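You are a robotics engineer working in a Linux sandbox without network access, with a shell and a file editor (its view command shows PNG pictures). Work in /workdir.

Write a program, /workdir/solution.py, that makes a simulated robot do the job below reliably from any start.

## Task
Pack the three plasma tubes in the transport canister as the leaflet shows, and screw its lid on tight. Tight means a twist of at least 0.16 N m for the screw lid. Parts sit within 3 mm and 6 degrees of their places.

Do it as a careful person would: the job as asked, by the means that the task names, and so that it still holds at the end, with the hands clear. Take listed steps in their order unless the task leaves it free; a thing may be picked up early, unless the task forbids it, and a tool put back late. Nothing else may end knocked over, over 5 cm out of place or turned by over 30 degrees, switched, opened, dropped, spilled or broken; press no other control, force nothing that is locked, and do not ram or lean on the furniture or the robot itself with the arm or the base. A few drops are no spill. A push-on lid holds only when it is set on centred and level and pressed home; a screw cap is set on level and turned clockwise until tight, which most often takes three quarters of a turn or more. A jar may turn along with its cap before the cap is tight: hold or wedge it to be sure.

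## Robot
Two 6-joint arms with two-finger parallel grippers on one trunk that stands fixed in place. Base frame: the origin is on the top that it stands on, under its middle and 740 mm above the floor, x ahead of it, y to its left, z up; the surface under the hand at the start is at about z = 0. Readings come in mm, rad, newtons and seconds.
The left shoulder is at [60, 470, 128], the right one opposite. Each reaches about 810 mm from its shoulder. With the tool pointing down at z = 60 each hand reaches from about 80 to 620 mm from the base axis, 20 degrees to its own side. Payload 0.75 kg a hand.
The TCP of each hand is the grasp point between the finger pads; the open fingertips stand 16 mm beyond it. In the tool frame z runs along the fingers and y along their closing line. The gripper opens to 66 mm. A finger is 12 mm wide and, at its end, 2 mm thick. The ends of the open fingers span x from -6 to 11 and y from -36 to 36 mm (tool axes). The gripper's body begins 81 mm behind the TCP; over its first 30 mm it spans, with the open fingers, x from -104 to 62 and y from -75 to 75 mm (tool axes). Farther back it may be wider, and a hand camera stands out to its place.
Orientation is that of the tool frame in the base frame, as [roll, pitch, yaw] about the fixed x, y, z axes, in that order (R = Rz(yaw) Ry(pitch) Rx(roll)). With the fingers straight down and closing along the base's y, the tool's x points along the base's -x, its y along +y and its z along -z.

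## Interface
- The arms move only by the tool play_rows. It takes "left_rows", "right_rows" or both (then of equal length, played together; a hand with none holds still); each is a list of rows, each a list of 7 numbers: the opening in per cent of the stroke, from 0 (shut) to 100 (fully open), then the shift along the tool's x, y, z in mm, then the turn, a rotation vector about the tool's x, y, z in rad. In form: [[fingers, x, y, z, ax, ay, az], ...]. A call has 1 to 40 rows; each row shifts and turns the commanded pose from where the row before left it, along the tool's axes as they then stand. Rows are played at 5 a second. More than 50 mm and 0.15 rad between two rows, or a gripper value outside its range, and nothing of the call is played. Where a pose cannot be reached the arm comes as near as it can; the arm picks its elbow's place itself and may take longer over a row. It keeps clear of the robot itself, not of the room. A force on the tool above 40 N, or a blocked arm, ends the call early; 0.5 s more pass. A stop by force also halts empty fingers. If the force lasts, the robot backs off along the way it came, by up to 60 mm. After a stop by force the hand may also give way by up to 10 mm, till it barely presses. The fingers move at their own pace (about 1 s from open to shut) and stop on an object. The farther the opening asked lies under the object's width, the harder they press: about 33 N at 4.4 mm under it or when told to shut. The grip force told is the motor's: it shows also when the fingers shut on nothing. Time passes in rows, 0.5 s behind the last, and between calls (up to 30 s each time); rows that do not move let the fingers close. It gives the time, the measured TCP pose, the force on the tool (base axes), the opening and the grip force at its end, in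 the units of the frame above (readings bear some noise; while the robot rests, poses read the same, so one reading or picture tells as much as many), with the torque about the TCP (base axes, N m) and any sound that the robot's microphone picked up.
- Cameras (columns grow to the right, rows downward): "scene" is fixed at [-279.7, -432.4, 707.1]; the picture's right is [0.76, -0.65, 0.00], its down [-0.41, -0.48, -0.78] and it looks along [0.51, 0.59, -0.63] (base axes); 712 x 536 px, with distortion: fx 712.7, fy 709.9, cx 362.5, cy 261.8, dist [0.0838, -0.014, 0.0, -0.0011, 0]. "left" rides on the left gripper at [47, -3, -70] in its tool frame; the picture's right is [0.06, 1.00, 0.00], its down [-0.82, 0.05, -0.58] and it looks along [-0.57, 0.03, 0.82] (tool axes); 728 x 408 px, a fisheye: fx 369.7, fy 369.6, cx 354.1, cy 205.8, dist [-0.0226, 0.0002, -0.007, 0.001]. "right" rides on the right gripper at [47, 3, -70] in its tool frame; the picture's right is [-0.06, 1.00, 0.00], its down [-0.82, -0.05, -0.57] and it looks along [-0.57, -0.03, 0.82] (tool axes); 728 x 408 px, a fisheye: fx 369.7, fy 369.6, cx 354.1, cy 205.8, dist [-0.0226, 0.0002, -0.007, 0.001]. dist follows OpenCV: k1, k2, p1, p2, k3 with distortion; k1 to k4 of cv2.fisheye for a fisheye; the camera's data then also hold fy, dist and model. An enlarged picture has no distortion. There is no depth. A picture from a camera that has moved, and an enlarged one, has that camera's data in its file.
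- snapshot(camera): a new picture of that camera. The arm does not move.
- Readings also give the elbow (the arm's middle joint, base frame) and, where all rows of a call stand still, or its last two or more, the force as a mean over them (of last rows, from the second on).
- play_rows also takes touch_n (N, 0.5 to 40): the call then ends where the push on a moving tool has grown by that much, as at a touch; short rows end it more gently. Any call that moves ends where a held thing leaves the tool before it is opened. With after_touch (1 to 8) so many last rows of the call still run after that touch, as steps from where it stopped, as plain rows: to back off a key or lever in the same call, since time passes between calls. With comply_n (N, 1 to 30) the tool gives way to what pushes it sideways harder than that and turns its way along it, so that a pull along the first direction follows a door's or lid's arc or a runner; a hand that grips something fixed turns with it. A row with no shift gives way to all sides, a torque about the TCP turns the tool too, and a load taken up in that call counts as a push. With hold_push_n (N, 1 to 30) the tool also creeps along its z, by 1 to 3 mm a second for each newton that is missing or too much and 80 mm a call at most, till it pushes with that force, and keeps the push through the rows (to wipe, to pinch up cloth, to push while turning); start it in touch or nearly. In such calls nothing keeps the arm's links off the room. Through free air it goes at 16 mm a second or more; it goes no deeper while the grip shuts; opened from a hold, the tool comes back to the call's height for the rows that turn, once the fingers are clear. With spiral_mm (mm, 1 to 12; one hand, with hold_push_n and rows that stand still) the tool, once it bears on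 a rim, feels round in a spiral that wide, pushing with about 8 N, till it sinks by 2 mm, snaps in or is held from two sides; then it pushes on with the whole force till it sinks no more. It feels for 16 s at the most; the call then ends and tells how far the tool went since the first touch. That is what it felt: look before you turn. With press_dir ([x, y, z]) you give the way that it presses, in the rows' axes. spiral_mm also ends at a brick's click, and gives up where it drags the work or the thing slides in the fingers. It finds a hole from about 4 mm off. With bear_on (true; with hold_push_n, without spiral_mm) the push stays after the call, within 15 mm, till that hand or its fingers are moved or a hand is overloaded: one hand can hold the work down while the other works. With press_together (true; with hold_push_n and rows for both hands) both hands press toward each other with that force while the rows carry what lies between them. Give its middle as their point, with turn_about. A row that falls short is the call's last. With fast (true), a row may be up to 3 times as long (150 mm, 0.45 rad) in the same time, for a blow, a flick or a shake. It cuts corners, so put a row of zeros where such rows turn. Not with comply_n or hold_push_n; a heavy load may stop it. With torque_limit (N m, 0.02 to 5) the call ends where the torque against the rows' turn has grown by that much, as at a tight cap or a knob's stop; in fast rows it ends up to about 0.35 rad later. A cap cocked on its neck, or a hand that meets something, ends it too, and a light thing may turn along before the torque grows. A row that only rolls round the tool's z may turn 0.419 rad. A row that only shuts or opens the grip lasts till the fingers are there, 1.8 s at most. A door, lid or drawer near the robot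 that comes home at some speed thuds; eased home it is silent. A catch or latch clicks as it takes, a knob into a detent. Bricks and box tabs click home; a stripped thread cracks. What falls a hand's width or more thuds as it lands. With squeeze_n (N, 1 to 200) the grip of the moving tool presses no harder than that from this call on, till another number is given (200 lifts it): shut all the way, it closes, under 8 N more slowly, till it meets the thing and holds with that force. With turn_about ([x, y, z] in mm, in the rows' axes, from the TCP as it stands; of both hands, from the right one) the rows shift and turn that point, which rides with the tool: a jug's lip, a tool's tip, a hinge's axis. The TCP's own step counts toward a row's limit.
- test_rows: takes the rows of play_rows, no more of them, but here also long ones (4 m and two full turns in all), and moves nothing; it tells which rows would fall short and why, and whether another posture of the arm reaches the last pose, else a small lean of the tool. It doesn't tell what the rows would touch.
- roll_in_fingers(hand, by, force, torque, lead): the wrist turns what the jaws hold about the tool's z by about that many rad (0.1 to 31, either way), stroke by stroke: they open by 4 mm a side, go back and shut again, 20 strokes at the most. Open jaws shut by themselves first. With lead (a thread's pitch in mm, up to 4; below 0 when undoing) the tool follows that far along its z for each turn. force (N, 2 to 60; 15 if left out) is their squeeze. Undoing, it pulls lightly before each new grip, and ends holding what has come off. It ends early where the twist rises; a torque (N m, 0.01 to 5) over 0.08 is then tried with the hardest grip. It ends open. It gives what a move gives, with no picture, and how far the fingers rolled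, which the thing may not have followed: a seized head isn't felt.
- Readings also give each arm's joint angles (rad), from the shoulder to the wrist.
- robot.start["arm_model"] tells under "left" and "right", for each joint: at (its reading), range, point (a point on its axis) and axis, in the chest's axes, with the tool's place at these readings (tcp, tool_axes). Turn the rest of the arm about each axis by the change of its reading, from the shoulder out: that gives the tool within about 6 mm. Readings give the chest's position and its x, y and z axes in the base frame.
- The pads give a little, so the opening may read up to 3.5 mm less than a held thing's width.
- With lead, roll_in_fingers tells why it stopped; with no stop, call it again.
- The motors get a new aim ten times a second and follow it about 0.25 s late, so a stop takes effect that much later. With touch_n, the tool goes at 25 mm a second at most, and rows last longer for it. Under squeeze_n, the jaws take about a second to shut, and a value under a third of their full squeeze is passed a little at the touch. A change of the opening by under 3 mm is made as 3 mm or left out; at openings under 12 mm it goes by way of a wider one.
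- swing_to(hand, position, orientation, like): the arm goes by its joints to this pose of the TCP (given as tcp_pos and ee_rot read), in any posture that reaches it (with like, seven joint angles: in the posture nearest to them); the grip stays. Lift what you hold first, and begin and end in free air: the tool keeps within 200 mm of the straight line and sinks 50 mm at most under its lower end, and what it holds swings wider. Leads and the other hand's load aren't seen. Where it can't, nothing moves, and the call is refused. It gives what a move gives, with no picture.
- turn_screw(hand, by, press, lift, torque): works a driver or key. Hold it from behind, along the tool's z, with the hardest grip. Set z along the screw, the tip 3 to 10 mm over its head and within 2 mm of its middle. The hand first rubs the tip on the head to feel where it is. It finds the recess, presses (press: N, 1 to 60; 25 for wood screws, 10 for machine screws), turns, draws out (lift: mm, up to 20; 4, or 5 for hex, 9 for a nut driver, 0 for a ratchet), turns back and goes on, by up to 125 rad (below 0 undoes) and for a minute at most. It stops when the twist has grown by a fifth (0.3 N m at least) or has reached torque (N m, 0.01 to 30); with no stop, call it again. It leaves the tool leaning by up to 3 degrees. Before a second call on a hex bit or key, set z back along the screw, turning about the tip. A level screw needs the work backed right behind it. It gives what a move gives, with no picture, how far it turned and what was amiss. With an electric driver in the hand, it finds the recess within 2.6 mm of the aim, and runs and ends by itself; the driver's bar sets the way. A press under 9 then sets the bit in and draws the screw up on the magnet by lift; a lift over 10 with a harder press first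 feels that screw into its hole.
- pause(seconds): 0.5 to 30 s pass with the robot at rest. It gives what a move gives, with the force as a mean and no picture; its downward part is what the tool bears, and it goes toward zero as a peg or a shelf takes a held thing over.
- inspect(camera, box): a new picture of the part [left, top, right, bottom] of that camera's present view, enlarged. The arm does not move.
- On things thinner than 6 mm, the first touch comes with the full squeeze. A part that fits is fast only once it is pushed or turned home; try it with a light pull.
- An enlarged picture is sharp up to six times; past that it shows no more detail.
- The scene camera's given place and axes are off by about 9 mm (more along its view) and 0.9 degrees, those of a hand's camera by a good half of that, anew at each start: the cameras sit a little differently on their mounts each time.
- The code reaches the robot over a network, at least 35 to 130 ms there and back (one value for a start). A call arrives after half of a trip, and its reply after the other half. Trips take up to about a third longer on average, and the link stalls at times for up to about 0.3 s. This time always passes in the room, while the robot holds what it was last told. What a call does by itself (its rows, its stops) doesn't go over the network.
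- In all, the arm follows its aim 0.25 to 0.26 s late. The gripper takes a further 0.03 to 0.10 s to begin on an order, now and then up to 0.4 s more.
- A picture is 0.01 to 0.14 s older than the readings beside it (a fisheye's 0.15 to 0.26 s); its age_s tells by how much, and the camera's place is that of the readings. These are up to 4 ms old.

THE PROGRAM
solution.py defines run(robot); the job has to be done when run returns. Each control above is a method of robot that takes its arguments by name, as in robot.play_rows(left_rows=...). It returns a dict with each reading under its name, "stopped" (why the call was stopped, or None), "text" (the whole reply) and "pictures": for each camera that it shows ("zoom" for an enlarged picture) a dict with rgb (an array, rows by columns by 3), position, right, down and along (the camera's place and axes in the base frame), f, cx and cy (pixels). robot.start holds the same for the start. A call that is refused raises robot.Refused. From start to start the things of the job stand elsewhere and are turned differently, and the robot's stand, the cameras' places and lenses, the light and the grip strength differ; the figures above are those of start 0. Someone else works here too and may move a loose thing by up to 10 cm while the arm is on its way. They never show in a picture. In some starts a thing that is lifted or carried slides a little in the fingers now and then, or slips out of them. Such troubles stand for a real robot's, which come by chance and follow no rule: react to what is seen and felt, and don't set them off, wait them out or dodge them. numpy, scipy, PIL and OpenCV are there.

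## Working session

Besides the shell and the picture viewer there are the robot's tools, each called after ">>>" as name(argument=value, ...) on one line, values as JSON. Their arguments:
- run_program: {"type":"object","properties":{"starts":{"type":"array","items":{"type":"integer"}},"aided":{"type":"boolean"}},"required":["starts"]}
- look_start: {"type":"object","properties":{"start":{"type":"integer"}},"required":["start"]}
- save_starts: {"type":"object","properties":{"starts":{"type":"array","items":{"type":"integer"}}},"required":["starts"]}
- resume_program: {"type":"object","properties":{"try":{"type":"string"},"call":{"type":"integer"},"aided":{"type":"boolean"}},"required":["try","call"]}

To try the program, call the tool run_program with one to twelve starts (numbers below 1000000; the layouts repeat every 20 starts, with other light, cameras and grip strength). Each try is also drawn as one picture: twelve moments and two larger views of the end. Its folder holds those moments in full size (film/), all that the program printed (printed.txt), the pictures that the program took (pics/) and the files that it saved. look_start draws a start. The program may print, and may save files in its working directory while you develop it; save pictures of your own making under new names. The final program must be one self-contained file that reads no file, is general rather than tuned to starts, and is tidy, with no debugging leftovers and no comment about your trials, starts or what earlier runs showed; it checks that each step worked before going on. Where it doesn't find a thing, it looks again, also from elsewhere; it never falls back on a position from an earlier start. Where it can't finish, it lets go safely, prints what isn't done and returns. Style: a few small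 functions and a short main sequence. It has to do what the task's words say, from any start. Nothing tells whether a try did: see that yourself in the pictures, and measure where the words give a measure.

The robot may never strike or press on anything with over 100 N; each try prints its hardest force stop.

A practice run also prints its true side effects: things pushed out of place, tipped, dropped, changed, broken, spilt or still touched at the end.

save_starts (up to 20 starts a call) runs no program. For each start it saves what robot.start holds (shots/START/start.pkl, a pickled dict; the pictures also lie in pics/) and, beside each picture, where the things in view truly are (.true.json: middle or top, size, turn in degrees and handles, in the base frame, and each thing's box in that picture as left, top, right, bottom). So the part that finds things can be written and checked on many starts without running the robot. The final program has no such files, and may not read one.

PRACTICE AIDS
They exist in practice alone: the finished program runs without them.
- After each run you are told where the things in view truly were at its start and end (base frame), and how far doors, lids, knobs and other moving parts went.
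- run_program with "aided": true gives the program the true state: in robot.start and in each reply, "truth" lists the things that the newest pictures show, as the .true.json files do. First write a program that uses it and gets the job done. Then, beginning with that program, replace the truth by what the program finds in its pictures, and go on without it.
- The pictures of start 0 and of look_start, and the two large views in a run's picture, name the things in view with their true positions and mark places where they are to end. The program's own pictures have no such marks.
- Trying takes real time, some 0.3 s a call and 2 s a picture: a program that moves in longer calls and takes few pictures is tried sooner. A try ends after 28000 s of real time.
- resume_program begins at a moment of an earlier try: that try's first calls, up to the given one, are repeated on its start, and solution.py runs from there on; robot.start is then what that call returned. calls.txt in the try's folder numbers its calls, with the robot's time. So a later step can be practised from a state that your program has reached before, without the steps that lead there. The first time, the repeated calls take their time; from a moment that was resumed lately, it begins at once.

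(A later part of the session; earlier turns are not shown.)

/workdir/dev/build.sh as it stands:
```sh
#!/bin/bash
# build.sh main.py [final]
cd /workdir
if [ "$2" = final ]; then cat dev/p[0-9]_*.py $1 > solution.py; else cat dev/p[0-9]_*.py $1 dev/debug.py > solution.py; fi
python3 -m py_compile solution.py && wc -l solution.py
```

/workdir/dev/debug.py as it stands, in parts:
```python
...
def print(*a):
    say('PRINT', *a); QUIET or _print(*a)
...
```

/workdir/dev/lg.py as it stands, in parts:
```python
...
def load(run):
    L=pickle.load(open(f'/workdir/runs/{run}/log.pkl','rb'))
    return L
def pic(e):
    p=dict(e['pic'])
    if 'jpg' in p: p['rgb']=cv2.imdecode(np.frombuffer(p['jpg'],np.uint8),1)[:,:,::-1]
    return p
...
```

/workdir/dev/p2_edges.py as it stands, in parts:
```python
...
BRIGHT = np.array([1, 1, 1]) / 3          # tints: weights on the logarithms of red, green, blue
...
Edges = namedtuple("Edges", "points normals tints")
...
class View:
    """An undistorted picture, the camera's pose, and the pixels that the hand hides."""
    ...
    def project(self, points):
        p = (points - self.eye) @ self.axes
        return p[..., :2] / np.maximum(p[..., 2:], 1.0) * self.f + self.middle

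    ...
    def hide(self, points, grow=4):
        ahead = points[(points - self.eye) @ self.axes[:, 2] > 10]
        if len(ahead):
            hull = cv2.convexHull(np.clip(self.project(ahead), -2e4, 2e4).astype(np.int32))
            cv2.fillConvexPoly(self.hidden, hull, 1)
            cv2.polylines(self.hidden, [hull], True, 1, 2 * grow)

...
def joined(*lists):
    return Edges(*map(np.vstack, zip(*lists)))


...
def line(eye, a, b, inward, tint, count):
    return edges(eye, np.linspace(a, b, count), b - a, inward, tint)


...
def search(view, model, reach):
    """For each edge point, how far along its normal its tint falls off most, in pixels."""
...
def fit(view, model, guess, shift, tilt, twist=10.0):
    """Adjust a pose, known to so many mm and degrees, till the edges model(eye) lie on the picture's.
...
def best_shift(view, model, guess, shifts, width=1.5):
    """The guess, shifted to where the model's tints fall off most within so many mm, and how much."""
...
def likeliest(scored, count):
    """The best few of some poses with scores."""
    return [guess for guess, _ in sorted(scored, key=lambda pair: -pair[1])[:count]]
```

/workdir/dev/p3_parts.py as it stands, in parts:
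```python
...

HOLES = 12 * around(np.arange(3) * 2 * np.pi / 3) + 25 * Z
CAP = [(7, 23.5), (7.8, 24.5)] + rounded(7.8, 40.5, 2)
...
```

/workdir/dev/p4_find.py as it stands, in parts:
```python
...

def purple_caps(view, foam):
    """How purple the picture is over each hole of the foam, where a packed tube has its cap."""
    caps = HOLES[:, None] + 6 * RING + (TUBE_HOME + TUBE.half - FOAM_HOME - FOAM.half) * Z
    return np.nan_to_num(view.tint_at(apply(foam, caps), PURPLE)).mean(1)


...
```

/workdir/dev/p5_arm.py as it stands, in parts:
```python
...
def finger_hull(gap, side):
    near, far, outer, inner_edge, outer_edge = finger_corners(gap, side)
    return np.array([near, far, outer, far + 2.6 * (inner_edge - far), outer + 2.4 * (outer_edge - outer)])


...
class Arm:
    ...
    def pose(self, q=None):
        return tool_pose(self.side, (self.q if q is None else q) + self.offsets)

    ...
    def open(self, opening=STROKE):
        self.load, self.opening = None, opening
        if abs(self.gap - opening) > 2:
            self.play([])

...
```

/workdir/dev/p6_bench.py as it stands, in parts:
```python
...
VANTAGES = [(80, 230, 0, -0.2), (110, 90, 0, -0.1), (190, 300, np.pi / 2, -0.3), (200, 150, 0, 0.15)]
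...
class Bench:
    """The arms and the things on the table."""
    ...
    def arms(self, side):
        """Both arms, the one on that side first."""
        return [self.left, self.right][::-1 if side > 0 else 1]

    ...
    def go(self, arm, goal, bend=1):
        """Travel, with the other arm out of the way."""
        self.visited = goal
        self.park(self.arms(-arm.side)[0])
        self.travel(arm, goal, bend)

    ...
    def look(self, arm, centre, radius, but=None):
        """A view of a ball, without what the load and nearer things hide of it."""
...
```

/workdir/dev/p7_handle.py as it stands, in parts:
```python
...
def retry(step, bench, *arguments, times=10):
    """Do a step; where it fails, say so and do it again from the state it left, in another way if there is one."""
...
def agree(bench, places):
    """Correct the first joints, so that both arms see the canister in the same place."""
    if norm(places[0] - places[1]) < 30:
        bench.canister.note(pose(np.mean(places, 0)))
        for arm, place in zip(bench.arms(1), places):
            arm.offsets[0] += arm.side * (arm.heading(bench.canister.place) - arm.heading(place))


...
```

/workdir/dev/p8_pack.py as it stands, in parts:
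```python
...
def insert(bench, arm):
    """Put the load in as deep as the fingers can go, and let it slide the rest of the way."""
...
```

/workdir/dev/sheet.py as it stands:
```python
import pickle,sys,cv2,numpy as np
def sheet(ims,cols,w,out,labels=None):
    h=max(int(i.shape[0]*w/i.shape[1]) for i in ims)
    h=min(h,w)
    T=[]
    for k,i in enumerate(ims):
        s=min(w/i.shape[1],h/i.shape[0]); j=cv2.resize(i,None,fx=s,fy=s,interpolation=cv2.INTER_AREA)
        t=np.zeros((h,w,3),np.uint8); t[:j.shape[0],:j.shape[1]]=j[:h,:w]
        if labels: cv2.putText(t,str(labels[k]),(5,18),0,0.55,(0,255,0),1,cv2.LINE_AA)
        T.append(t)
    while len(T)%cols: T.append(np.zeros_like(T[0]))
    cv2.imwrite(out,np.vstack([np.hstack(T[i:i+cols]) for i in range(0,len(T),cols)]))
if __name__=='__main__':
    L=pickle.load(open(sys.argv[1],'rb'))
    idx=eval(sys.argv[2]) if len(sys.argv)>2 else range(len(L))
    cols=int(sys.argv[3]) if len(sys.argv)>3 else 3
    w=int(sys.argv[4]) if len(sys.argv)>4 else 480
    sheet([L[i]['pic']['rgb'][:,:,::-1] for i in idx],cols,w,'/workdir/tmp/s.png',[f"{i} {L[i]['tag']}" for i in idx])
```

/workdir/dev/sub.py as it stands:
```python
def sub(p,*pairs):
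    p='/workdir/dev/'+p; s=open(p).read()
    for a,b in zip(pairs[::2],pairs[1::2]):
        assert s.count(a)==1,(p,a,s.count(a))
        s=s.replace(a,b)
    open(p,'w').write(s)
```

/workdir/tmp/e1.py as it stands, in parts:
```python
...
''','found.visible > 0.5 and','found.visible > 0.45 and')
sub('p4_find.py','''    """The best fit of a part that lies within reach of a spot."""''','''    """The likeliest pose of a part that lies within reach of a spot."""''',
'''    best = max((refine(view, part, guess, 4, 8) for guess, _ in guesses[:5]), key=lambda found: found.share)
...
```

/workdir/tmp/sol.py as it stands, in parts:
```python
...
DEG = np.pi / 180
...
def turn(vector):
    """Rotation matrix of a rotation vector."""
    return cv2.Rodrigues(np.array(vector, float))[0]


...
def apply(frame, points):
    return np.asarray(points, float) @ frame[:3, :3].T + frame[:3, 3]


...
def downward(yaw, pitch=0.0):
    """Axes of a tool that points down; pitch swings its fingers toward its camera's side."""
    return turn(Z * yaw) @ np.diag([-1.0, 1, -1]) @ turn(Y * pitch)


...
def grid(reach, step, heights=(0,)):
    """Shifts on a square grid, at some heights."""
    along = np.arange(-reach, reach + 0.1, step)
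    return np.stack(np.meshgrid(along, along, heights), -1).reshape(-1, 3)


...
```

View /workdir/runs/041_start18/film.png

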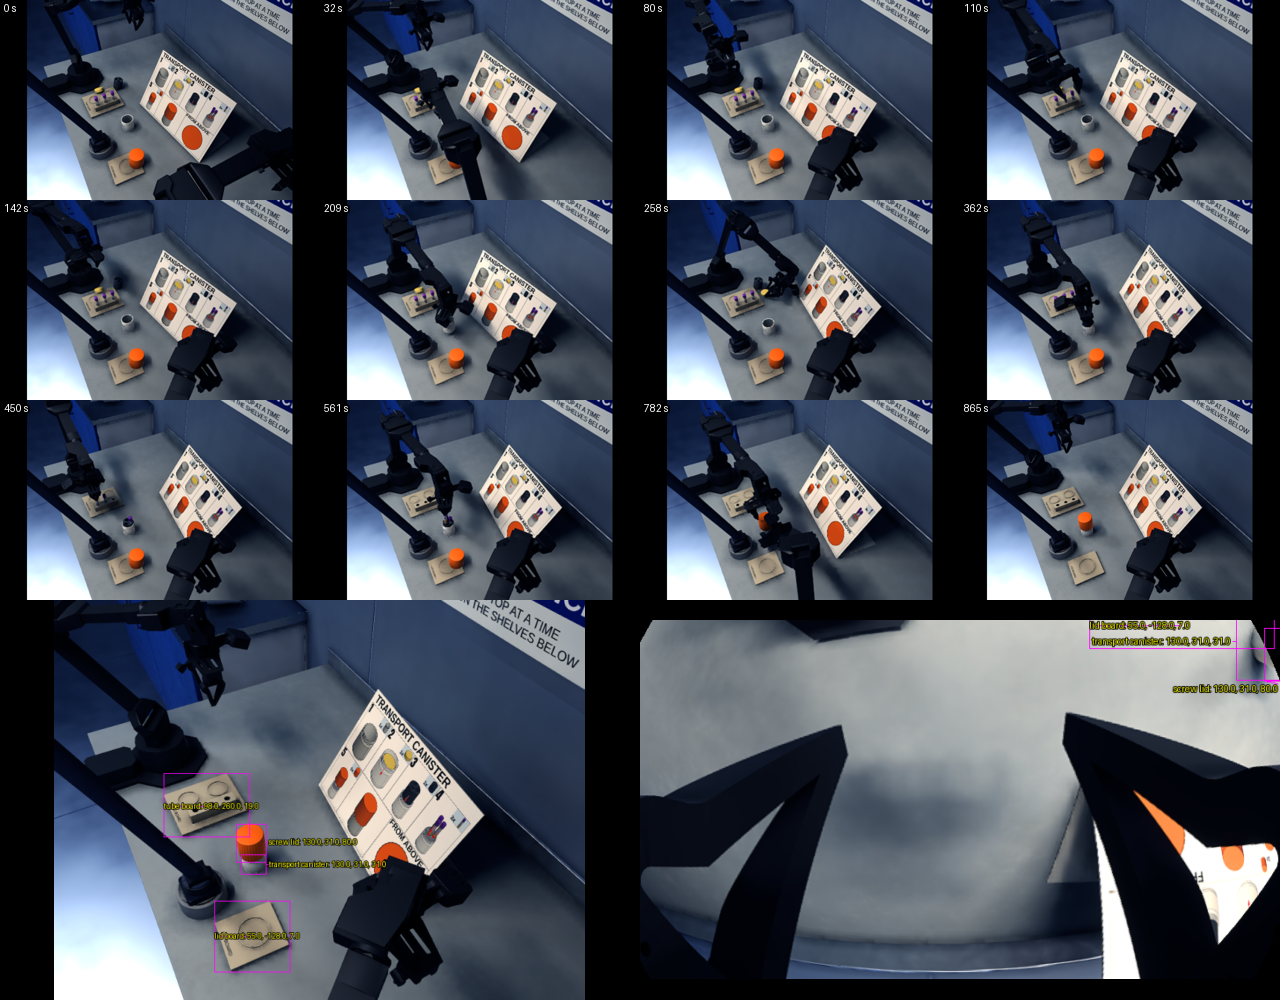

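```bash
cd /workdir && cat dev/multi.py dev/truecam.py dev/lg.py | head -90; python3 - <<'E'
import pickle,numpy as np
L=pickle.load(open('runs/041_start18/log.pkl','rb'))
for i,e in enumerate(L[:32]):
    print(i,e['cam'],e['step'],np.round(e.get('args',[0,0])[0]),e.get('args',[0,0])[1], np.round(e['tool'][:3,3]) if 'tool' in e else '')
E
```

```text
import sys; sys.path.insert(0,'/workdir/dev')
import lg
from sheet import sheet
ims=[];lab=[]
for a in sys.argv[3:]:
    run,idx=a.split(':'); import glob; run=glob.glob(f'/workdir/runs/{run.replace("_","_start")}')[0].split('/')[-1]; L=lg.load(run)
    for i in map(int,idx.split(',')):
        e=L[i]; e['fits']=sorted(e['fits'][-5:],key=lambda f:f[1])[-1:] if len(e['fits'])==5 else e['fits'][-1:]
        ims.append(lg.draw(e)); lab.append(f"{run} {i} "+" ".join(f"{s:.2f}" for _,s in e['fits']))
sheet(ims,int(sys.argv[1]),int(sys.argv[2]),'/workdir/tmp/s.png',lab)
import sys,pickle,json; sys.path.insert(0,'dev')
from vis0 import *; from kin0 import *
from sheet import sheet
np.set_printoptions(precision=2, suppress=True, linewidth=200)
Z=np.array([0,0,1.])
def model(truth):
    M=[]
    for t in truth:
        c=np.array(t['centre']);n=t['name']
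        if n=='plasma tube': M.append(('cap',np.r_[c[:2],82.],8,18,'sil'))
        if n=='absorbent pad': M.append(('pad',c,22.5,16,'top'))
        if n=='foam insert': M.append(('foam',c,22.5,50,'sil'))
        if n=='transport canister': M.append(('can',c,26.5,62,'top'))
        if n=='tube board': M.append(('board',c,t['yaw'],0,0))
    return M
def pts(M,t,R):
    out=[]
    for k,c,r,h,kind in M:
        if k=='board':
            A=rz(np.radians(r)); P=[];T=[];O=[]
            for d,e,L,W in ((A[:,0],A[:,1],75,85),(A[:,1],A[:,0],85,75)):
                for s in (1,-1):
                    for z in np.linspace(-.9,.9,14): P.append(np.r_[c[:2],10]+s*L*d+z*W*e);T.append(e);O.append(s*d)
            P=(np.array(P)-t)@R;T=np.array(T)@R;O=np.array(O)@R;N=unit(np.cross(P,T));N*=np.sign((N*O).sum(1))[:,None]
            out.append((P,N))
        else: out.append(outline((c-t)@R,Z@R,r,h,kind,30 if k=='cap' else 60))
    return out
def fitcam(p,M,t,R):
    mp=maps(p['rgb']); dark=cv2.dilate((cv2.GaussianBlur(p['rgb'],(0,0),2).max(2)<32).astype(np.uint8),np.ones((9,9)))
    # coarse rotation by grid on colour
    best=None
    cen=[(k,c) for k,c,*_ in M if k in('cap','pad')]
    bl={k:cv2.GaussianBlur((mp[k]>th).astype(np.float32),(0,0),6) for k,th in (('cap',.5),('pad',.8))}
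    for a in np.radians(np.arange(-8,8.1,.4)):
        for b in np.radians(np.arange(-8,8.1,.4)):
            uv=proj(p,(np.array([c for _,c in cen])-t)@(R@rx(a)@ry(b))).astype(int)
            s=sum(bl[k][v,u] for (k,_),(u,v) in zip(cen,uv) if 0<=u<728 and 0<=v<728)
            if best is None or s>best[0]: best=(s,R@rx(a)@ry(b))
    R=best[1]
    for w in (22,16,12,9,6,4,3,3):
        E=[search(p,mp[m[0]],P,N,w) for m,(P,N) in zip(M,pts(M,t,R))]
        e=np.vstack([x[0] for x in E]);n=np.vstack([x[1] for x in E]);ok=np.concatenate([x[2] for x in E])
        ee=np.clip(e,0,727).astype(int); ok&=dark[ee[:,1],ee[:,0]]==0
        def res(x):
            P=np.vstack([a for a,_ in pts(M,t+x[:3]*100,R@rot(x[3:]))]); return ((proj(p,P)-e)*n).sum(1)[ok]
        s=least_squares(res,np.zeros(6),loss='cauchy',f_scale=w/4,max_nfev=8)
        t=t+s.x[:3]*100;R=R@rot(s.x[3:])
    im=p['rgb'][:,:,::-1].copy()
    for u in proj(p,np.vstack([a for a,_ in pts(M,t,R)])):
        if abs(u).max()<2000: cv2.circle(im,tuple(int(x) for x in u),2,(0,0,255),-1)
    return t,R,np.mean(abs(s.fun)<1.5),im
if __name__=='__main__':
  for st in (16,10,0):
    L=pickle.load(open(f'runs/007_start{st}/log.pkl','rb')); M=model(json.load(open(f'shots/{st}/pics/000_scene.true.json'))['things']); out=[];ims=[]
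    for l in L:
        if l['tag']!='cal': continue
        t0,R0_=campose(l['pic']); t,R,q,im=fitcam(l['pic'],M,t0,R0_); ims.append(im)
        out.append(dict(t0=t0,R0=R0_,t=t,R=R,good=q,q=joints(l['read'],'left'),read=l['read']))
        if st==16: print(np.array(l['read']['left_tcp_pos']),'dt',t-t0,'drot',np.degrees(Rot.from_matrix(R@R0_.T).as_rotvec()),round(q,2))
    pickle.dump(out,open(f'tmp/cam{st}.pkl','wb')); sheet(ims[:12],4,380,f'tmp/c{st}.png')
import pickle,sys,cv2,numpy as np
sys.path.insert(0,'/workdir/dev')
from sheet import sheet
def load(run):
    L=pickle.load(open(f'/workdir/runs/{run}/log.pkl','rb'))
    return L
def pic(e):
    p=dict(e['pic'])
    if 'jpg' in p: p['rgb']=cv2.imdecode(np.frombuffer(p['jpg'],np.uint8),1)[:,:,::-1]
    return p
def draw(e,fits=True,gain=True):
    im=pic(e)['rgb'][:,:,::-1].copy()
    if gain:
        g=np.clip(170/np.percentile(im,90),1,3); im=np.clip(im*g,0,255).astype(np.uint8)
    if fits:
        for k,(px,sh) in enumerate(e.get('fits',[])[-fits if fits is not True else 0:]):
            c=(0,255,0) if sh>0.6 else (0,0,255)
            for u,v in px:
                if abs(u)<5000 and abs(v)<5000: cv2.circle(im,(int(u*8),int(v*8)),10,c,-1,cv2.LINE_AA,3)
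    return im
0 left find_mount 0 0 
1 right find_mount 0 0 
2 right new [ 150. -184.    0.] 330 [  80. -230.  251.]
3 right new [132.  48.  31.] 96.7829621288106 [103.  43. 151.]
4 right new [146.  53.  30.] 76.7829621288106 [137.  -8. 139.]
5 right new [146.  52.  31.] 56.7829621288106 [ 90.  21. 140.]
6 right new [148.  54.  31.] 56.7829621288106 [118.  56. 141.]
7 right new [149.  54.  30.] 56.7829621288106 [191.   8. 140.]
8 right new [149.  54.  30.] 56.7829621288106 [133. -49. 140.]
9 right new [149.  53.  29.] 56.7829621288106 [161.  25. 141.]
10 right new [149.  53.  29.] 56.7829621288106 [ 90. -23. 141.]
11 left new [150. 184.   0.] 330 [ 80. 228. 251.]
12 left new [116.  58.  31.] 96.7829621288106 [ 85.  62. 152.]
13 left new [132.  52.  26.] 76.7829621288106 [120. 114. 140.]
14 left new [144.  57.  31.] 56.7829621288106 [ 89.  86. 141.]
15 left new [149.  59.  31.] 56.7829621288106 [119.  56. 140.]
16 left new [149.  58.  30.] 56.7829621288106 [188. 106. 140.]
17 left new [149.  57.  30.] 56.7829621288106 [127. 160. 138.]
18 left new [149.  58.  30.] 56.7829621288106 [157.  88. 140.]
19 left new [149.  58.  29.] 56.7829621288106 [ 86. 131. 140.]
20 left new [150. 184.   0.] 330 [ 79. 231. 251.]
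21 left new [146. 222.  80.] 65.28256290493603 [ 90. 222. 155.]
22 left new [ 64. 222.  80.] 65.28256290493603 [ 14. 242. 155.]
23 left new [100. 222.  80.] 65.28256290493603 [ 48. 234. 155.]
24 left new [104. 334.  17.] 47.879907872519105 [ 96. 361. 150.]
25 left new [128. -94.  27.] 57.63406011768428 [121. -24. 149.]
26 left new [196. 310.  27.] 57.63406011768428 [177. 334. 151.]
27 left new [150. 184.   0.] 330 [ 80. 230. 252.]
28 right new [ 150. -184.    0.] 330 [  81. -230.  250.]
29 right new [ 110. -130.   35.] 66.07433897282286 [  47. -146.  149.]
30 right new [ 150. -184.    0.] 330 [  83. -232.  251.]
31 left pack [150.  55.  29.] 60.7829621288106 [143.  60. 109.]
```

```bash
cd /workdir && python3 dev/multi.py 3 440 041_18:27,30 041_3:27,30 047_0:27,30 2>&1 | tail -3; python3 - <<'E'
import pickle,numpy as np
for r in '041_start3','047_start0':
    L=pickle.load(open(f'runs/{r}/log.pkl','rb'))
    print(r,[(i,e['cam']) for i,e in enumerate(L[:36]) if e.get('args',[0,0])[1]==330])
p=L[2]['pic']; print({k:v for k,v in p.items() if k!='jpg'})
E
```

```text
041_start3 [(2, 'right'), (11, 'left'), (19, 'left'), (25, 'left'), (26, 'right'), (28, 'right')]
047_start0 [(2, 'right'), (11, 'left'), (20, 'left'), (26, 'left'), (27, 'right'), (29, 'right')]
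{'position': array([  20.6, -225.6,  310.3]), 'right': array([0.0621, 0.998 , 0.0135]), 'down': array([ 0.691 , -0.0527,  0.7209]), 'along': array([ 0.7201, -0.0355, -0.6929]), 'f': 286.0, 'cx': 253.9, 'cy': 545.8, 'age_s': 0.213}
```

View /workdir/tmp/s.png

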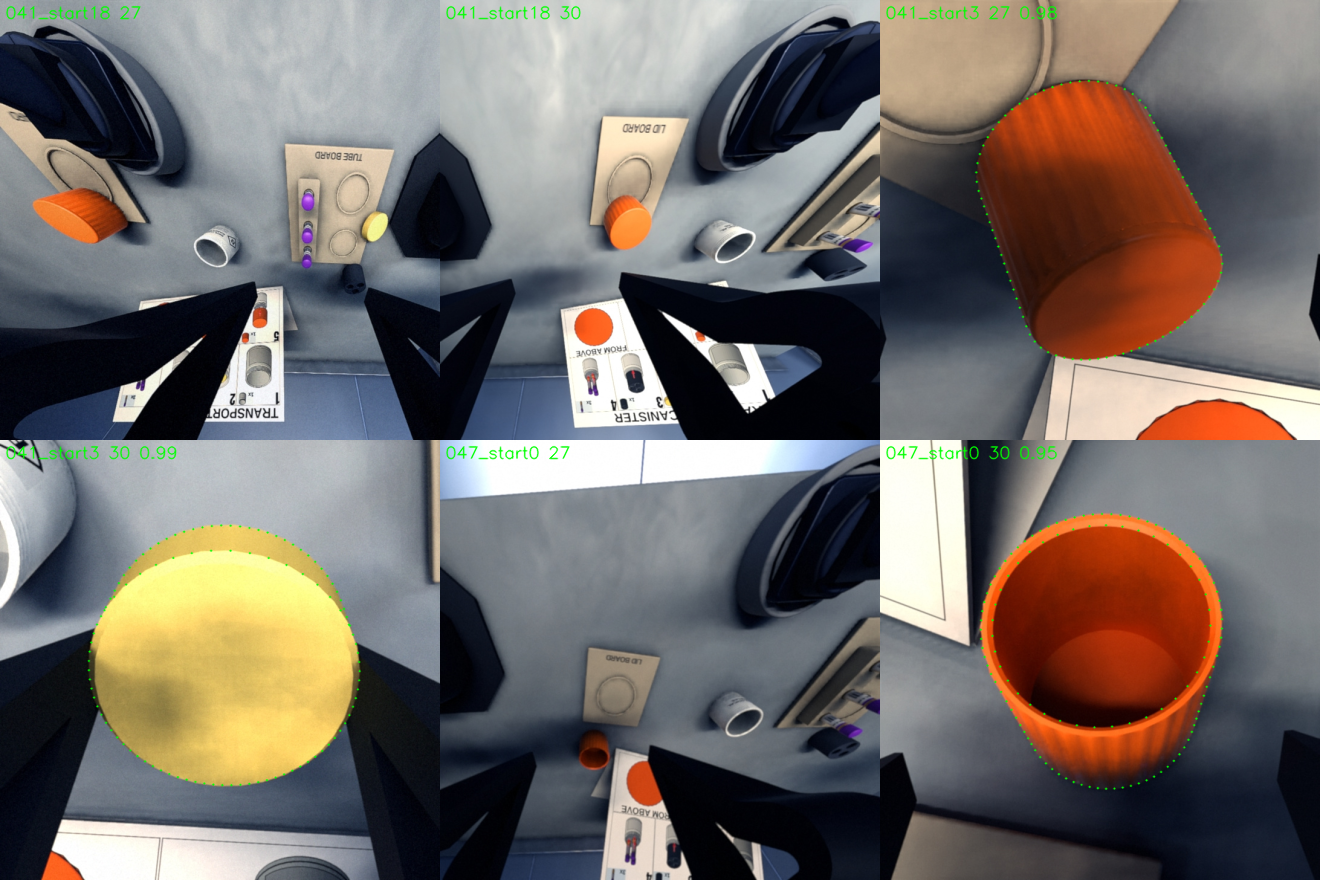

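```bash
cd /workdir && cat > dev/t_leaf.py <<'E'
import sys,pickle,glob,time; sys.path.insert(0,'dev')
import lg
exec(''.join(open(f).read() for f in sorted(glob.glob('dev/p[1-7]_*.py'))))
np.set_printoptions(precision=1, suppress=True, linewidth=200)
LEAF={0:(429,-20,-111),1:(383,17,-93),2:(355,-152,-84),3:(399,15,-106),4:(368,79,-90),5:(380,60,-91),6:(390,-61,-102),7:(413,-137,-104),8:(452,-41,-77),9:(411,51,-80),10:(401,-25,-96),11:(355,-45,-84),12:(447,-103,-85),13:(425,-22,-84),14:(396,-6,-93),15:(438,-18,-80),16:(383,-36,-96),17:(387,-147,-87),18:(384,-32,-80),19:(370,83,-95)}
def true_leaf(s):
    x,y,yaw=LEAF[s%20]; return pose([x,y,0],turn(Z*(yaw+90)*DEG))
def view_of(e):
    v=View(lg.pic(e), e['tool']@e['mount'])
    for side in (1,-1): v.hide(apply(e['tool'], finger_hull(e['gap'], side)))
    return v
def overviews(d):
    L=pickle.load(open(d+'/log.pkl','rb'))
    O=[e for e in L if e.get('args',[0,0])[1]==330 and e['step']!='pack' and e['step']!='set_lid_on' and abs(e['offsets']).sum()>0 and abs(e['tool'][0,3]-80)<10]
    return [[e for e in O if e['cam']==c][-1] for c in ('left','right')]
if __name__=='__main__':
    S=np.array([[-94,-210,3],[-94,210,3],[54.5,210,260],[54.5,-210,260.]])
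    from scipy.optimize import minimize
    D=[]
    for d in sorted(glob.glob('runs/04[56]_start*')):
        s=int(d.split('start')[1])
        for e in overviews(d):
            v=view_of(e); T=true_leaf(s)
            # offsets of each edge, measured along its normal, in mm at that distance
            row=[]
            for a,b in zip(S,np.roll(S,-1,0)):
                m=line(apply(inv(T),v.eye),0.9*a+0.1*b,0.1*a+0.9*b,S.mean(0)-(a+b)/2,BRIGHT,40)
                pl=Edges(apply(T,m.points),m.normals@T[:3,:3].T,m.tints)
                miss,ac,good=search(v,pl,12)
                px=v.project(pl.points); mm=np.sum((v.project(pl.points+pl.normals)-px)*ac,1)
                row.append(np.median((miss/mm)[good]) if good.sum()>8 else np.nan)
            D.append(row); print(s,e['cam'][0],np.array(row),end=' | ')
    print(); print(np.nanmedian(D,0))
E
python3 dev/t_leaf.py
```

```text
100 l [ 2.6  8.8  nan -4.3] | 100 r [nan nan nan  4.] | 101 l [ 9.  -6.2  1.6  nan] | 101 r [10.5  5.1  nan -5.2] | 102 l [-9.1  5.3 -2.9 -4.2] | 102 r [-7.5  nan  0.7  8.1] | 103 l [-2.9 -0.3  nan  1.9] | 103 r [-0.6  nan  nan -1.2] | 104 l [2.7 3.6 4.6 nan] | 104 r [-0.4  6.   8.6 -3.2] | 105 l [2.5 2.8 nan nan] | 105 r [0.5 1.1 nan 2. ] | 106 l [ 2.6 -1.3  nan  6.8] | 106 r [ 6.6  nan  nan -1.9] | 107 l [ 1.2 -1.6  5.5  5.8] | 107 r [1.9 nan 5.3 3. ] | 108 l [ nan -0.8  nan  nan] | 108 r [5.4 nan nan 6.2] | 109 l [-1.   0.5  nan  nan] | 109 r [ -4.9 -11.4   nan  14.7] | 110 l [-4.7 -9.9  7.   nan] | 110 r [-2.1  nan  4.7  8.9] | 111 l [-1.2  3.3  nan  nan] | 111 r [ 2.2 -0.1  nan  3.3] | 112 l [nan 0.8 nan 3.2] | 112 r [2.3 nan 2.6 6.7] | 113 l [nan 3.3 nan 0.9] | 113 r [5.3 nan nan 0.1] | 114 l [nan 1.6 nan 4.2] | 114 r [ 0.8  nan  4.9 -1.9] | 115 l [nan 4.1 nan nan] | 115 r [2.8 1.6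 nan 4.5] | 116 l [ 7.4 -6.6  1.3  nan] | 116 r [ 3.8  nan  nan -0.7] | 117 l [-0.6  3.1  nan -0.5] | 117 r [ 2.2  nan  3.9 -3. ] | 118 l [-5.4  5.8  7.2  nan] | 118 r [-1.   1.2  nan  1.3] | 119 l [-1.6 -0.8  3.1  nan] | 119 r [-2.8 -5.8 -2.1  4.5] | 
[1.  1.1 4.2 2. ]
```

```bash
cd /workdir/dev && python3 - <<'E'
from sub import sub
sub('p3_parts.py', '''HOLES = 12 *''', '''def sheet_edges(eye):
    sides = zip(SHEET, np.roll(SHEET, 1, 0))
    return joined(*(line(eye, a, b, SHEET.mean(0) - (a + b) / 2, BRIGHT, 30) for a, b in sides))


SHEET = np.array([[0, -210, 2], [0, 210, 2], [151, 210, 263], [151, -210, 263.0]])     # the leaflet, leaning back
HOLES = 12 *''')
sub('p4_find.py', '''def purple_caps(''', '''def find_sheet(view):
    """Fit the leaflet, which stands behind the work and faces the robot."""
    guesses = [best_shift(view, sheet_edges, pose(320 * X, turn(Z * yaw * DEG)), grid(240, 8), 6)
               for yaw in range(-40, 41, 4)]
    fits = [fit(view, sheet_edges, guess, 8, 1, 3) for guess in likeliest(guesses, 4)]
    return max(fits, key=lambda found: found.share * found.visible)


def purple_caps(''')
E
cd .. && cat > dev/t_leaf2.py <<'E'
import sys; sys.path.insert(0,'dev')
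from t_leaf import *
t0=time.time()
for d in sorted(glob.glob(sys.argv[1])):
    s=int(d.split('start')[1]); T=true_leaf(s)@pose([-94,0,0]); out=f'{s} '
    for e in overviews(d):
        v=view_of(e); f=find_sheet(v)
        err=apply(inv(T),apply(f.pose,SHEET))-SHEET
        out+=f"| {e['cam'][0]} {f.share:.2f} {f.visible:.2f} x{err[:2,0]} y{err[:2,1].mean():.0f} z{err[:2,2].mean():.0f} "
    print(out)
print(time.time()-t0)
E
python3 dev/t_leaf2.py 'runs/04[56]_start*'
```

```text
100 | l 0.89 0.48 x[  4.4 -19.9] y2 z6 | r 1.00 0.28 x[ 1.1 13.4] y-2 z-4 
101 | l 1.00 0.62 x[-14.5  -6.2] y-5 z-0 | r 0.92 0.47 x[ -9.1 -14.4] y3 z1 
102 | l 0.65 0.62 x[11.   8.6] y-0 z3 | r 0.77 0.71 x[ 97.5 112.3] y-49 z-3 
103 | l 0.93 0.47 x[0.1 3.2] y-1 z4 | r 0.99 0.44 x[ 4.3 -2.9] y3 z2 
104 | l 0.94 0.57 x[-4.3 -3.6] y3 z2 | r 0.91 0.69 x[-0.9 -3.1] y3 z4 
105 | l 0.88 0.42 x[-2.4 -5.6] y1 z3 | r 0.92 0.42 x[-3.1 -1.7] y-2 z2 
106 | l 1.00 0.42 x[-7.5 -2.8] y-1 z3 | r 0.99 0.30 x[-6.2  3.8] y2 z-5 
107 | l 1.00 0.60 x[-6.1 -0.5] y-1 z2 | r 1.00 0.65 x[-4.8 -0.3] y-1 z2 
108 | l 1.00 0.24 x[-3.1  0.4] y-1 z-1 | r 0.90 0.39 x[-7.1 -5.7] y-4 z0 
109 | l 1.00 0.29 x[2.  2.3] y-0 z0 | r 1.00 0.39 x[-5.8  6.3] y-12 z4 
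110 | l 1.00 0.49 x[2.3 5.5] y-10 z4 | r 1.00 0.47 x[2.3 5.3] y-8 z2 
111 | l 0.83 0.53 x[ 1.5 -2.7] y3 z3 | r 0.91 0.56 x[-5.  -2.6] y-2 z2 
112 | l 0.44 0.60 x[-146.3 -137.6] y45 z1 | r 1.00 0.61 x[-3.9  2.8] y-5 z-1 
113 | l 0.89 0.32 x[ -0.2 -10.3] y3 z-0 | r 1.00 0.34 x[ -7.1 -10.6] y1 z2 
114 | l 0.90 0.33 x[2.1 4.1] y2 z-0 | r 0.92 0.54 x[-2.4 -2.5] y3 z3 
115 | l 1.00 0.26 x[ 7.8 -3. ] y3 z-4 | r 0.91 0.42 x[-5.7 -5.6] y-2 z4 
116 | l 0.94 0.67 x[-9.4 -8.1] y-6 z-0 | r 0.86 0.36 x[ -4.9 -14.5] y-0 z4 
117 | l 0.85 0.41 x[ 0.5 -2.7] y2 z3 | r 1.00 0.59 x[-1.5 -4.2] y4 z1 
118 | l 1.00 0.46 x[ 7.8 -0.2] y5 z4 | r 0.98 0.44 x[ 0.2 -1.2] y-1 z3 
119 | l 0.97 0.69 x[-1.2  5.4] y2 z0 | r 0.73 0.73 x[-1.3  5.6] y-3 z1 
53.08203458786011
```

```bash
cd /workdir && sed -i 's/grid(240, 8), 6)/grid(240, 8), 14)/' dev/p4_find.py && python3 dev/t_leaf2.py 'runs/04[56]_start*'; cat dev/plan.py; head -30 dev/layouts.py | cut -c1-220
```

```text
100 | l 0.88 0.48 x[ 0.3 -8.2] y5 z3 | r 0.29 0.55 x[ -74.3 -140.5] y-47 z1 
101 | l 1.00 0.62 x[-14.5  -7.3] y-5 z0 | r 0.91 0.47 x[-11.5 -14.8] y3 z2 
102 | l 0.59 0.63 x[10.8  8.9] y0 z3 | r 0.57 1.00 x[189.5 198.7] y-92 z-11 
103 | l 0.93 0.47 x[0.1 4.1] y-1 z4 | r 1.00 0.43 x[-0.4 -3.9] y0 z6 
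104 | l 0.95 0.56 x[-0.6 -4.6] y2 z2 | r 0.91 0.69 x[-1.9 -3.1] y3 z4 
105 | l 0.88 0.42 x[-2.  -4.3] y2 z2 | r 0.92 0.41 x[-6.4 -2.4] y-3 z4 
106 | l 1.00 0.42 x[-7.5 -2.8] y-1 z3 | r 0.99 0.29 x[-8.4 -1.1] y2 z-1 
107 | l 1.00 0.60 x[-6.4 -0.2] y-1 z2 | r 1.00 0.67 x[-5.2  0.1] y-1 z2 
108 | l 0.28 0.57 x[-184.6  -94.6] y54 z3 | r 0.90 0.38 x[-10.7  -3.3] y-3 z1 
109 | l 0.98 0.30 x[24.1  5.5] y-1 z-9 | r 1.00 0.39 x[-7.6  6.5] y-12 z5 
110 | l 1.00 0.49 x[2.8 6.3] y-10 z3 | r 1.00 0.47 x[1.3 5.5] y-8 z2 
111 | l 0.83 0.53 x[ 1.2 -4.1] y3 z4 | r 0.91 0.56 x[-5.  -2.6] y-2 z2 
112 | l 0.28 0.50 x[-136.9  -47.1] y38 z-2 | r 1.00 0.61 x[-6.2  3.7] y-4 z0 
113 | l 0.28 0.62 x[-169.4  -77. ] y36 z1 | r 0.50 0.57 x[ -93.2 -105.9] y8 z0 
114 | l 0.84 0.33 x[30.4 11. ] y1 z-12 | r 0.92 0.54 x[-2.4 -1.9] y3 z3 
115 | l 1.00 0.28 x[-3.6  0.9] y2 z-4 | r 0.90 0.42 x[-10.5  -4.6] y-2 z5 
116 | l 0.94 0.67 x[-9.4 -7.6] y-6 z-0 | r 0.86 0.35 x[-3.3  6.2] y0 z-4 
117 | l 0.84 0.42 x[ 1.1 -0.2] y1 z1 | r 1.00 0.59 x[-2.3 -4.2] y4 z1 
118 | l 0.87 0.50 x[139.5 133.1] y-33 z-9 | r 0.98 0.44 x[-2.9 -0.5] y-0 z4 
119 | l 0.97 0.69 x[-1.1  4.7] y1 z0 | r 0.73 0.73 x[-1.3  5.6] y-3 z1 
48.03550386428833
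exec(open('/workdir/dev/core.py').read())
class R: pass
def mkbench(s=0):
    r=R(); r.start=pickle.load(open(f'/workdir/shots/{s}/start.pkl','rb')); return Bench(r)
def P(c,ax=(0,0,1)): return pose(np.array(c,float),turn_onto(Z,unit(np.array(ax,float))))
def racks(b): b.rack=[post(t.place*[1,1,0],t.place*[1,1,0]+38*Z,25) for t in b.tubes]
import json,glob
for s in range(20):
    T={}
    for k in (s,s+20):
        for f in glob.glob(f'/workdir/shots/{k}/pics/*.true.json'):
            for t in json.load(open(f))['things']:
                if t['name']=='plasma tube': T.setdefault('tubes',set()).add(tuple(int(x) for x in t['centre'][:2]))
                else: T[t['name']]=t
    f=lambda n:(f"{tuple(int(x) for x in T[n]['centre'])}t{T[n]['tilt']}" if n in T else '-').replace(' ','')
    g=lambda n:(f"{tuple(int(x) for x in T[n]['centre'][:2])}y{T[n]['yaw']:.0f}" if n in T else '-').replace(' ','')
    print(s,'can',f('transport canister')[:-6]+')','pad',f('absorbent pad'),'foam',f('foam insert'),'lid',f('screw lid'),'tubes',str(sorted(T.get('tubes',[]))).replace(' ',''),'lb',g('lid board'),'leaf',g('canister leafl
```

```bash
cd /workdir && sed -i 's/grid(240, 8), 14)/grid(240, 8), 6)/' dev/p4_find.py && cat > dev/main_leaf.py <<'E'
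def run(robot):
    bench = Bench(robot)
    for arm in bench.left, bench.right:
        retry(find_mount, bench, arm, iter(VANTAGES), times=len(VANTAGES))
    agree(bench, [retry(calibrate, bench, arm, times=4) for arm in bench.arms(1)])
    for arm in bench.arms(-1):
        for x, y, z, yaw, pitch in (110, 60, 230, 0, -0.45), (110, 170, 230, 0.3, -0.45), (130, 100, 170, 0, -0.55), (150, 120, 290, 0.2, -0.35):
            bench.go(arm, pose([x, -y * arm.side, z], downward(yaw * arm.side, pitch)))
            arm.look(np.array([330, 0, 20.0]), 401)
E
dev/build.sh dev/main_leaf.py
```

```text
1744 solution.py
```

>>> run_program(starts=[60,42,64,67,68,72,53,79], aided=true)

```text
start 60: the program ran to its end; ended at 154 s after 69 calls; force stops 0; side effects: none; picture: runs/048_start60/film.png
truly, at the start (base frame, mm): transport canister middle [179.0, 17.0, 31.0], turned -112.0 degrees; absorbent pad middle [112.0, 249.0, 18.0], turned -91.0 degrees; foam insert middle [262.0, 267.0, 25.0], turned 132.0 degrees; plasma tube middle [110.0, 179.0, 51.0], turned -91.0 degrees; plasma tube middle [150.0, 178.0, 51.0], turned -91.0 degrees; plasma tube middle [190.0, 177.0, 51.0], turned -91.0 degrees; screw lid middle [245.0, -232.0, 30.0], turned 177.0 degrees; canister leaflet middle [429.0, -20.0, 133.0], turned -111.0 degrees; lid board middle [142.0, -187.0, 7.0], turned -99.0 degrees; tube board middle [146.0, 218.0, 19.0], turned -91.0 degrees
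truly, at the end (base frame, mm): transport canister middle [179.0, 17.0, 31.0], turned -112.0 degrees; absorbent pad middle [112.0, 249.0, 18.0], turned -91.0 degrees; foam insert middle [262.0, 267.0, 25.0], turned 132.0 degrees; plasma tube middle [110.0, 179.0, 51.0], turned -91.0 degrees; plasma tube middle [150.0, 178.0, 51.0], turned -91.0 degrees; plasma tube middle [190.0, 177.0, 51.0], turned -91.0 degrees; screw lid middle [245.0, -232.0, 30.0], turned 177.0 degrees; tube board middle [146.0, 218.0, 19.0], turned -91.0 degrees; lid board middle [142.0, -187.0, 7.0], turned -99.0 degrees; canister leaflet middle [429.0, -20.0, 133.0], turned -111.0 degrees

start 42: the program ran to its end; ended at 210 s after 94 calls; force stops 0; side effects: none; picture: runs/048_start42/film.png
truly, at the start (base frame, mm): transport canister middle [100.0, -89.0, 31.0], turned -127.0 degrees; absorbent pad middle [43.0, 230.0, 18.0], turned 20.0 degrees; foam insert middle [175.0, 271.0, 30.0], turned -48.0 degrees; plasma tube middle [88.0, 131.0, 51.0], turned -87.0 degrees; plasma tube middle [128.0, 134.0, 51.0], turned -87.0 degrees; plasma tube middle [168.0, 136.0, 51.0], turned -87.0 degrees; screw lid middle [131.0, -206.0, 34.0], turned -111.0 degrees; canister leaflet middle [355.0, -152.0, 133.0], turned -84.0 degrees; tube board middle [121.0, 173.0, 19.0], turned -87.0 degrees; lid board middle [51.0, -278.0, 7.0], turned -78.0 degrees
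truly, at the end (base frame, mm): transport canister middle [36.0, -128.0, 31.0], turned -126.0 degrees; absorbent pad middle [43.0, 230.0, 18.0], turned 20.0 degrees; foam insert middle [175.0, 271.0, 30.0], turned -48.0 degrees; plasma tube middle [88.0, 131.0, 51.0], turned -87.0 degrees; plasma tube middle [128.0, 134.0, 51.0], turned -87.0 degrees; plasma tube middle [168.0, 136.0, 51.0], turned -87.0 degrees; screw lid middle [131.0, -206.0, 34.0], turned -111.0 degrees; lid board middle [51.0, -278.0, 7.0], turned -78.0 degrees; canister leaflet middle [355.0, -152.0, 133.0], turned -84.0 degrees; tube board middle [121.0, 173.0, 19.0], turned -87.0 degrees
the canister is not where it was; trying again
the left hand gets too few views of the canister; trying again
the left hand gets too few views of the canister; trying again
the left hand gets too few views of the canister; trying again
CRASH ^^^^^^^^^^
  File "solution.py", line 1699, in new
    r = old(*a, **k)
  File "solution.py", line 1092, in retry
    return step(bench, *arguments)
  File "solution.py", line 1699, in new
    r = old(*a, **k)
  File "solution.py", line 1113, in calibrate
    raise Failed(f"the {arm.name} hand gets too few views of the canister")
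<run_path>.Failed: the left hand gets too few views of the canister

start 64: the program ran to its end; ended at 150 s after 70 calls; force stops 0; side effects: none; picture: runs/048_start64/film.png
truly, at the start (base frame, mm): transport canister middle [138.0, 3.0, 31.0], turned -81.0 degrees; absorbent pad middle [25.0, 285.0, 15.0], turned -113.0 degrees; foam insert middle [229.0, 280.0, 25.0], turned -86.0 degrees; plasma tube middle [40.0, 155.0, 51.0], turned -98.0 degrees; plasma tube middle [80.0, 149.0, 51.0], turned -98.0 degrees; plasma tube middle [119.0, 143.0, 51.0], turned -98.0 degrees; screw lid middle [57.0, -234.0, 41.0], turned -101.0 degrees; canister leaflet middle [368.0, 79.0, 133.0], turned -90.0 degrees; tube board middle [80.0, 189.0, 19.0], turned -98.0 degrees; lid board middle [51.0, -180.0, 7.0], turned -56.0 degrees
truly, at the end (base frame, mm): transport canister middle [138.0, 3.0, 31.0], turned -81.0 degrees; absorbent pad middle [25.0, 285.0, 15.0], turned -113.0 degrees; foam insert middle [229.0, 280.0, 25.0], turned -86.0 degrees; plasma tube middle [40.0, 155.0, 51.0], turned -98.0 degrees; plasma tube middle [80.0, 149.0, 51.0], turned -98.0 degrees; plasma tube middle [119.0, 143.0, 51.0], turned -98.0 degrees; screw lid middle [57.0, -234.0, 41.0], turned -101.0 degrees; lid board middle [51.0, -180.0, 7.0], turned -56.0 degrees; tube board middle [80.0, 189.0, 19.0], turned -98.0 degrees; canister leaflet middle [368.0, 79.0, 133.0], turned -90.0 degrees

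start 67: the program ran to its end; ended at 138 s after 66 calls; force stops 0; side effects: none; picture: runs/048_start67/film.png
truly, at the start (base frame, mm): transport canister middle [150.0, -119.0, 31.0], turned -106.0 degrees; absorbent pad middle [67.0, 121.0, 18.0], turned 168.0 degrees; foam insert middle [248.0, 203.0, 25.0], turned -126.0 degrees; plasma tube middle [108.0, 73.0, 51.0], turned -93.0 degrees; plasma tube middle [148.0, 72.0, 51.0], turned -93.0 degrees; plasma tube middle [188.0, 70.0, 51.0], turned -93.0 degrees; screw lid middle [94.0, -245.0, 35.0], turned 95.0 degrees; canister leaflet middle [413.0, -137.0, 133.0], turned -104.0 degrees; tube board middle [144.0, 112.0, 19.0], turned -93.0 degrees; lid board middle [161.0, -302.0, 7.0], turned -96.0 degrees
truly, at the end (base frame, mm): transport canister middle [150.0, -119.0, 31.0], turned -106.0 degrees; absorbent pad middle [67.0, 121.0, 18.0], turned 168.0 degrees; foam insert middle [248.0, 203.0, 25.0], turned -126.0 degrees; plasma tube middle [108.0, 73.0, 51.0], turned -93.0 degrees; plasma tube middle [148.0, 72.0, 51.0], turned -93.0 degrees; plasma tube middle [188.0, 70.0, 51.0], turned -93.0 degrees; screw lid middle [94.0, -245.0, 35.0], turned 95.0 degrees; canister leaflet middle [413.0, -137.0, 133.0], turned -104.0 degrees; lid board middle [161.0, -302.0, 7.0], turned -96.0 degrees; tube board middle [144.0, 112.0, 19.0], turned -93.0 degrees

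start 68: the program ran to its end; ended at 153 s after 71 calls; force stops 0; side effects: none; picture: runs/048_start68/film.png
truly, at the start (base frame, mm): transport canister middle [162.0, 31.0, 31.0], turned -67.0 degrees; absorbent pad middle [141.0, 259.0, 17.0], turned 109.0 degrees; foam insert middle [274.0, 290.0, 25.0], turned 178.0 degrees; plasma tube middle [64.0, 152.0, 51.0], turned -102.0 degrees; plasma tube middle [103.0, 144.0, 51.0], turned -102.0 degrees; plasma tube middle [142.0, 136.0, 51.0], turned -102.0 degrees; screw lid middle [167.0, -134.0, 30.0], turned 175.0 degrees; canister leaflet middle [452.0, -41.0, 133.0], turned -77.0 degrees; lid board middle [146.0, -223.0, 7.0], turned -95.0 degrees; tube board middle [106.0, 184.0, 19.0], turned -102.0 degrees
truly, at the end (base frame, mm): transport canister middle [162.0, 31.0, 31.0], turned -67.0 degrees; absorbent pad middle [141.0, 259.0, 17.0], turned 109.0 degrees; foam insert middle [274.0, 290.0, 25.0], turned 178.0 degrees; plasma tube middle [64.0, 152.0, 51.0], turned -102.0 degrees; plasma tube middle [103.0, 144.0, 51.0], turned -102.0 degrees; plasma tube middle [142.0, 136.0, 51.0], turned -102.0 degrees; screw lid middle [167.0, -134.0, 30.0], turned 175.0 degrees; lid board middle [146.0, -223.0, 7.0], turned -95.0 degrees; tube board middle [106.0, 184.0, 19.0], turned -102.0 degrees; canister leaflet middle [452.0, -41.0, 133.0], turned -77.0 degrees

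start 72: the program ran to its end; ended at 145 s after 69 calls; force stops 0; side effects: none; picture: runs/048_start72/film.png
truly, at the start (base frame, mm): transport canister middle [202.0, -77.0, 31.0], turned -88.0 degrees; absorbent pad middle [63.0, 179.0, 18.0], turned -175.0 degrees; foam insert middle [255.0, 224.0, 25.0], turned -41.0 degrees; plasma tube middle [110.0, 120.0, 51.0], turned -91.0 degrees; plasma tube middle [150.0, 120.0, 51.0], turned -91.0 degrees; plasma tube middle [190.0, 119.0, 51.0], turned -91.0 degrees; screw lid middle [167.0, -189.0, 41.0], turned 62.0 degrees; canister leaflet middle [447.0, -103.0, 133.0], turned -85.0 degrees; lid board middle [184.0, -225.0, 6.0], turned -104.0 degrees; tube board middle [145.0, 160.0, 19.0], turned -91.0 degrees
truly, at the end (base frame, mm): transport canister middle [202.0, -77.0, 31.0], turned -88.0 degrees; absorbent pad middle [63.0, 179.0, 18.0], turned -175.0 degrees; foam insert middle [255.0, 224.0, 25.0], turned -41.0 degrees; plasma tube middle [110.0, 120.0, 51.0], turned -91.0 degrees; plasma tube middle [150.0, 120.0, 51.0], turned -91.0 degrees; plasma tube middle [190.0, 119.0, 51.0], turned -91.0 degrees; screw lid middle [168.0, -189.0, 42.0], turned 60.0 degrees; lid board middle [186.0, -224.0, 7.0], turned -106.0 degrees; tube board middle [145.0, 160.0, 19.0], turned -91.0 degrees; canister leaflet middle [447.0, -103.0, 133.0], turned -85.0 degrees

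start 53: the program ran to its end; ended at 155 s after 71 calls; force stops 0; side effects: none; picture: runs/048_start53/film.png
truly, at the start (base frame, mm): transport canister middle [170.0, 76.0, 31.0], turned -75.0 degrees; absorbent pad middle [165.0, 334.0, 17.0], turned 12.0 degrees; foam insert middle [242.0, 364.0, 30.0], turned -2.0 degrees; plasma tube middle [163.0, 212.0, 51.0], turned -79.0 degrees; plasma tube middle [202.0, 220.0, 51.0], turned -79.0 degrees; plasma tube middle [241.0, 227.0, 51.0], turned -79.0 degrees; screw lid middle [142.0, -159.0, 38.0], turned -58.0 degrees; tube board middle [190.0, 258.0, 19.0], turned -79.0 degrees; lid board middle [203.0, -122.0, 7.0], turned -70.0 degrees
truly, at the end (base frame, mm): transport canister middle [170.0, 76.0, 31.0], turned -75.0 degrees; absorbent pad middle [165.0, 334.0, 17.0], turned 12.0 degrees; foam insert middle [242.0, 364.0, 30.0], turned -2.0 degrees; plasma tube middle [163.0, 212.0, 51.0], turned -79.0 degrees; plasma tube middle [202.0, 220.0, 51.0], turned -79.0 degrees; plasma tube middle [241.0, 227.0, 51.0], turned -79.0 degrees; screw lid middle [142.0, -159.0, 38.0], turned -58.0 degrees; tube board middle [190.0, 258.0, 19.0], turned -79.0 degrees; lid board middle [203.0, -122.0, 7.0], turned -70.0 degrees; canister leaflet middle [425.0, -22.0, 133.0], turned -84.0 degrees

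start 79: the program ran to its end; ended at 159 s after 71 calls; force stops 0; side effects: none; picture: runs/048_start79/film.png
truly, at the start (base frame, mm): transport canister middle [134.0, 26.0, 31.0], turned -62.0 degrees; absorbent pad middle [7.0, 259.0, 16.0], turned 173.0 degrees; foam insert middle [200.0, 306.0, 25.0], turned 158.0 degrees; plasma tube middle [103.0, 170.0, 51.0], turned -90.0 degrees; plasma tube middle [143.0, 170.0, 51.0], turned -90.0 degrees; screw lid middle [49.0, -191.0, 35.0], turned -135.0 degrees; canister leaflet middle [370.0, 83.0, 133.0], turned -95.0 degrees; tube board middle [98.0, 210.0, 19.0], turned -90.0 degrees
truly, at the end (base frame, mm): transport canister middle [134.0, 26.0, 31.0], turned -62.0 degrees; absorbent pad middle [7.0, 259.0, 16.0], turned 173.0 degrees; foam insert middle [200.0, 306.0, 25.0], turned 158.0 degrees; plasma tube middle [63.0, 170.0, 51.0], turned -90.0 degrees; plasma tube middle [103.0, 170.0, 51.0], turned -90.0 degrees; plasma tube middle [143.0, 170.0, 51.0], turned -90.0 degrees; screw lid middle [49.0, -191.0, 35.0], turned -135.0 degrees; lid board middle [127.0, -142.0, 7.0], turned -98.0 degrees; tube board middle [98.0, 210.0, 19.0], turned -90.0 degrees; canister leaflet middle [370.0, 83.0, 133.0], turned -95.0 degrees
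```

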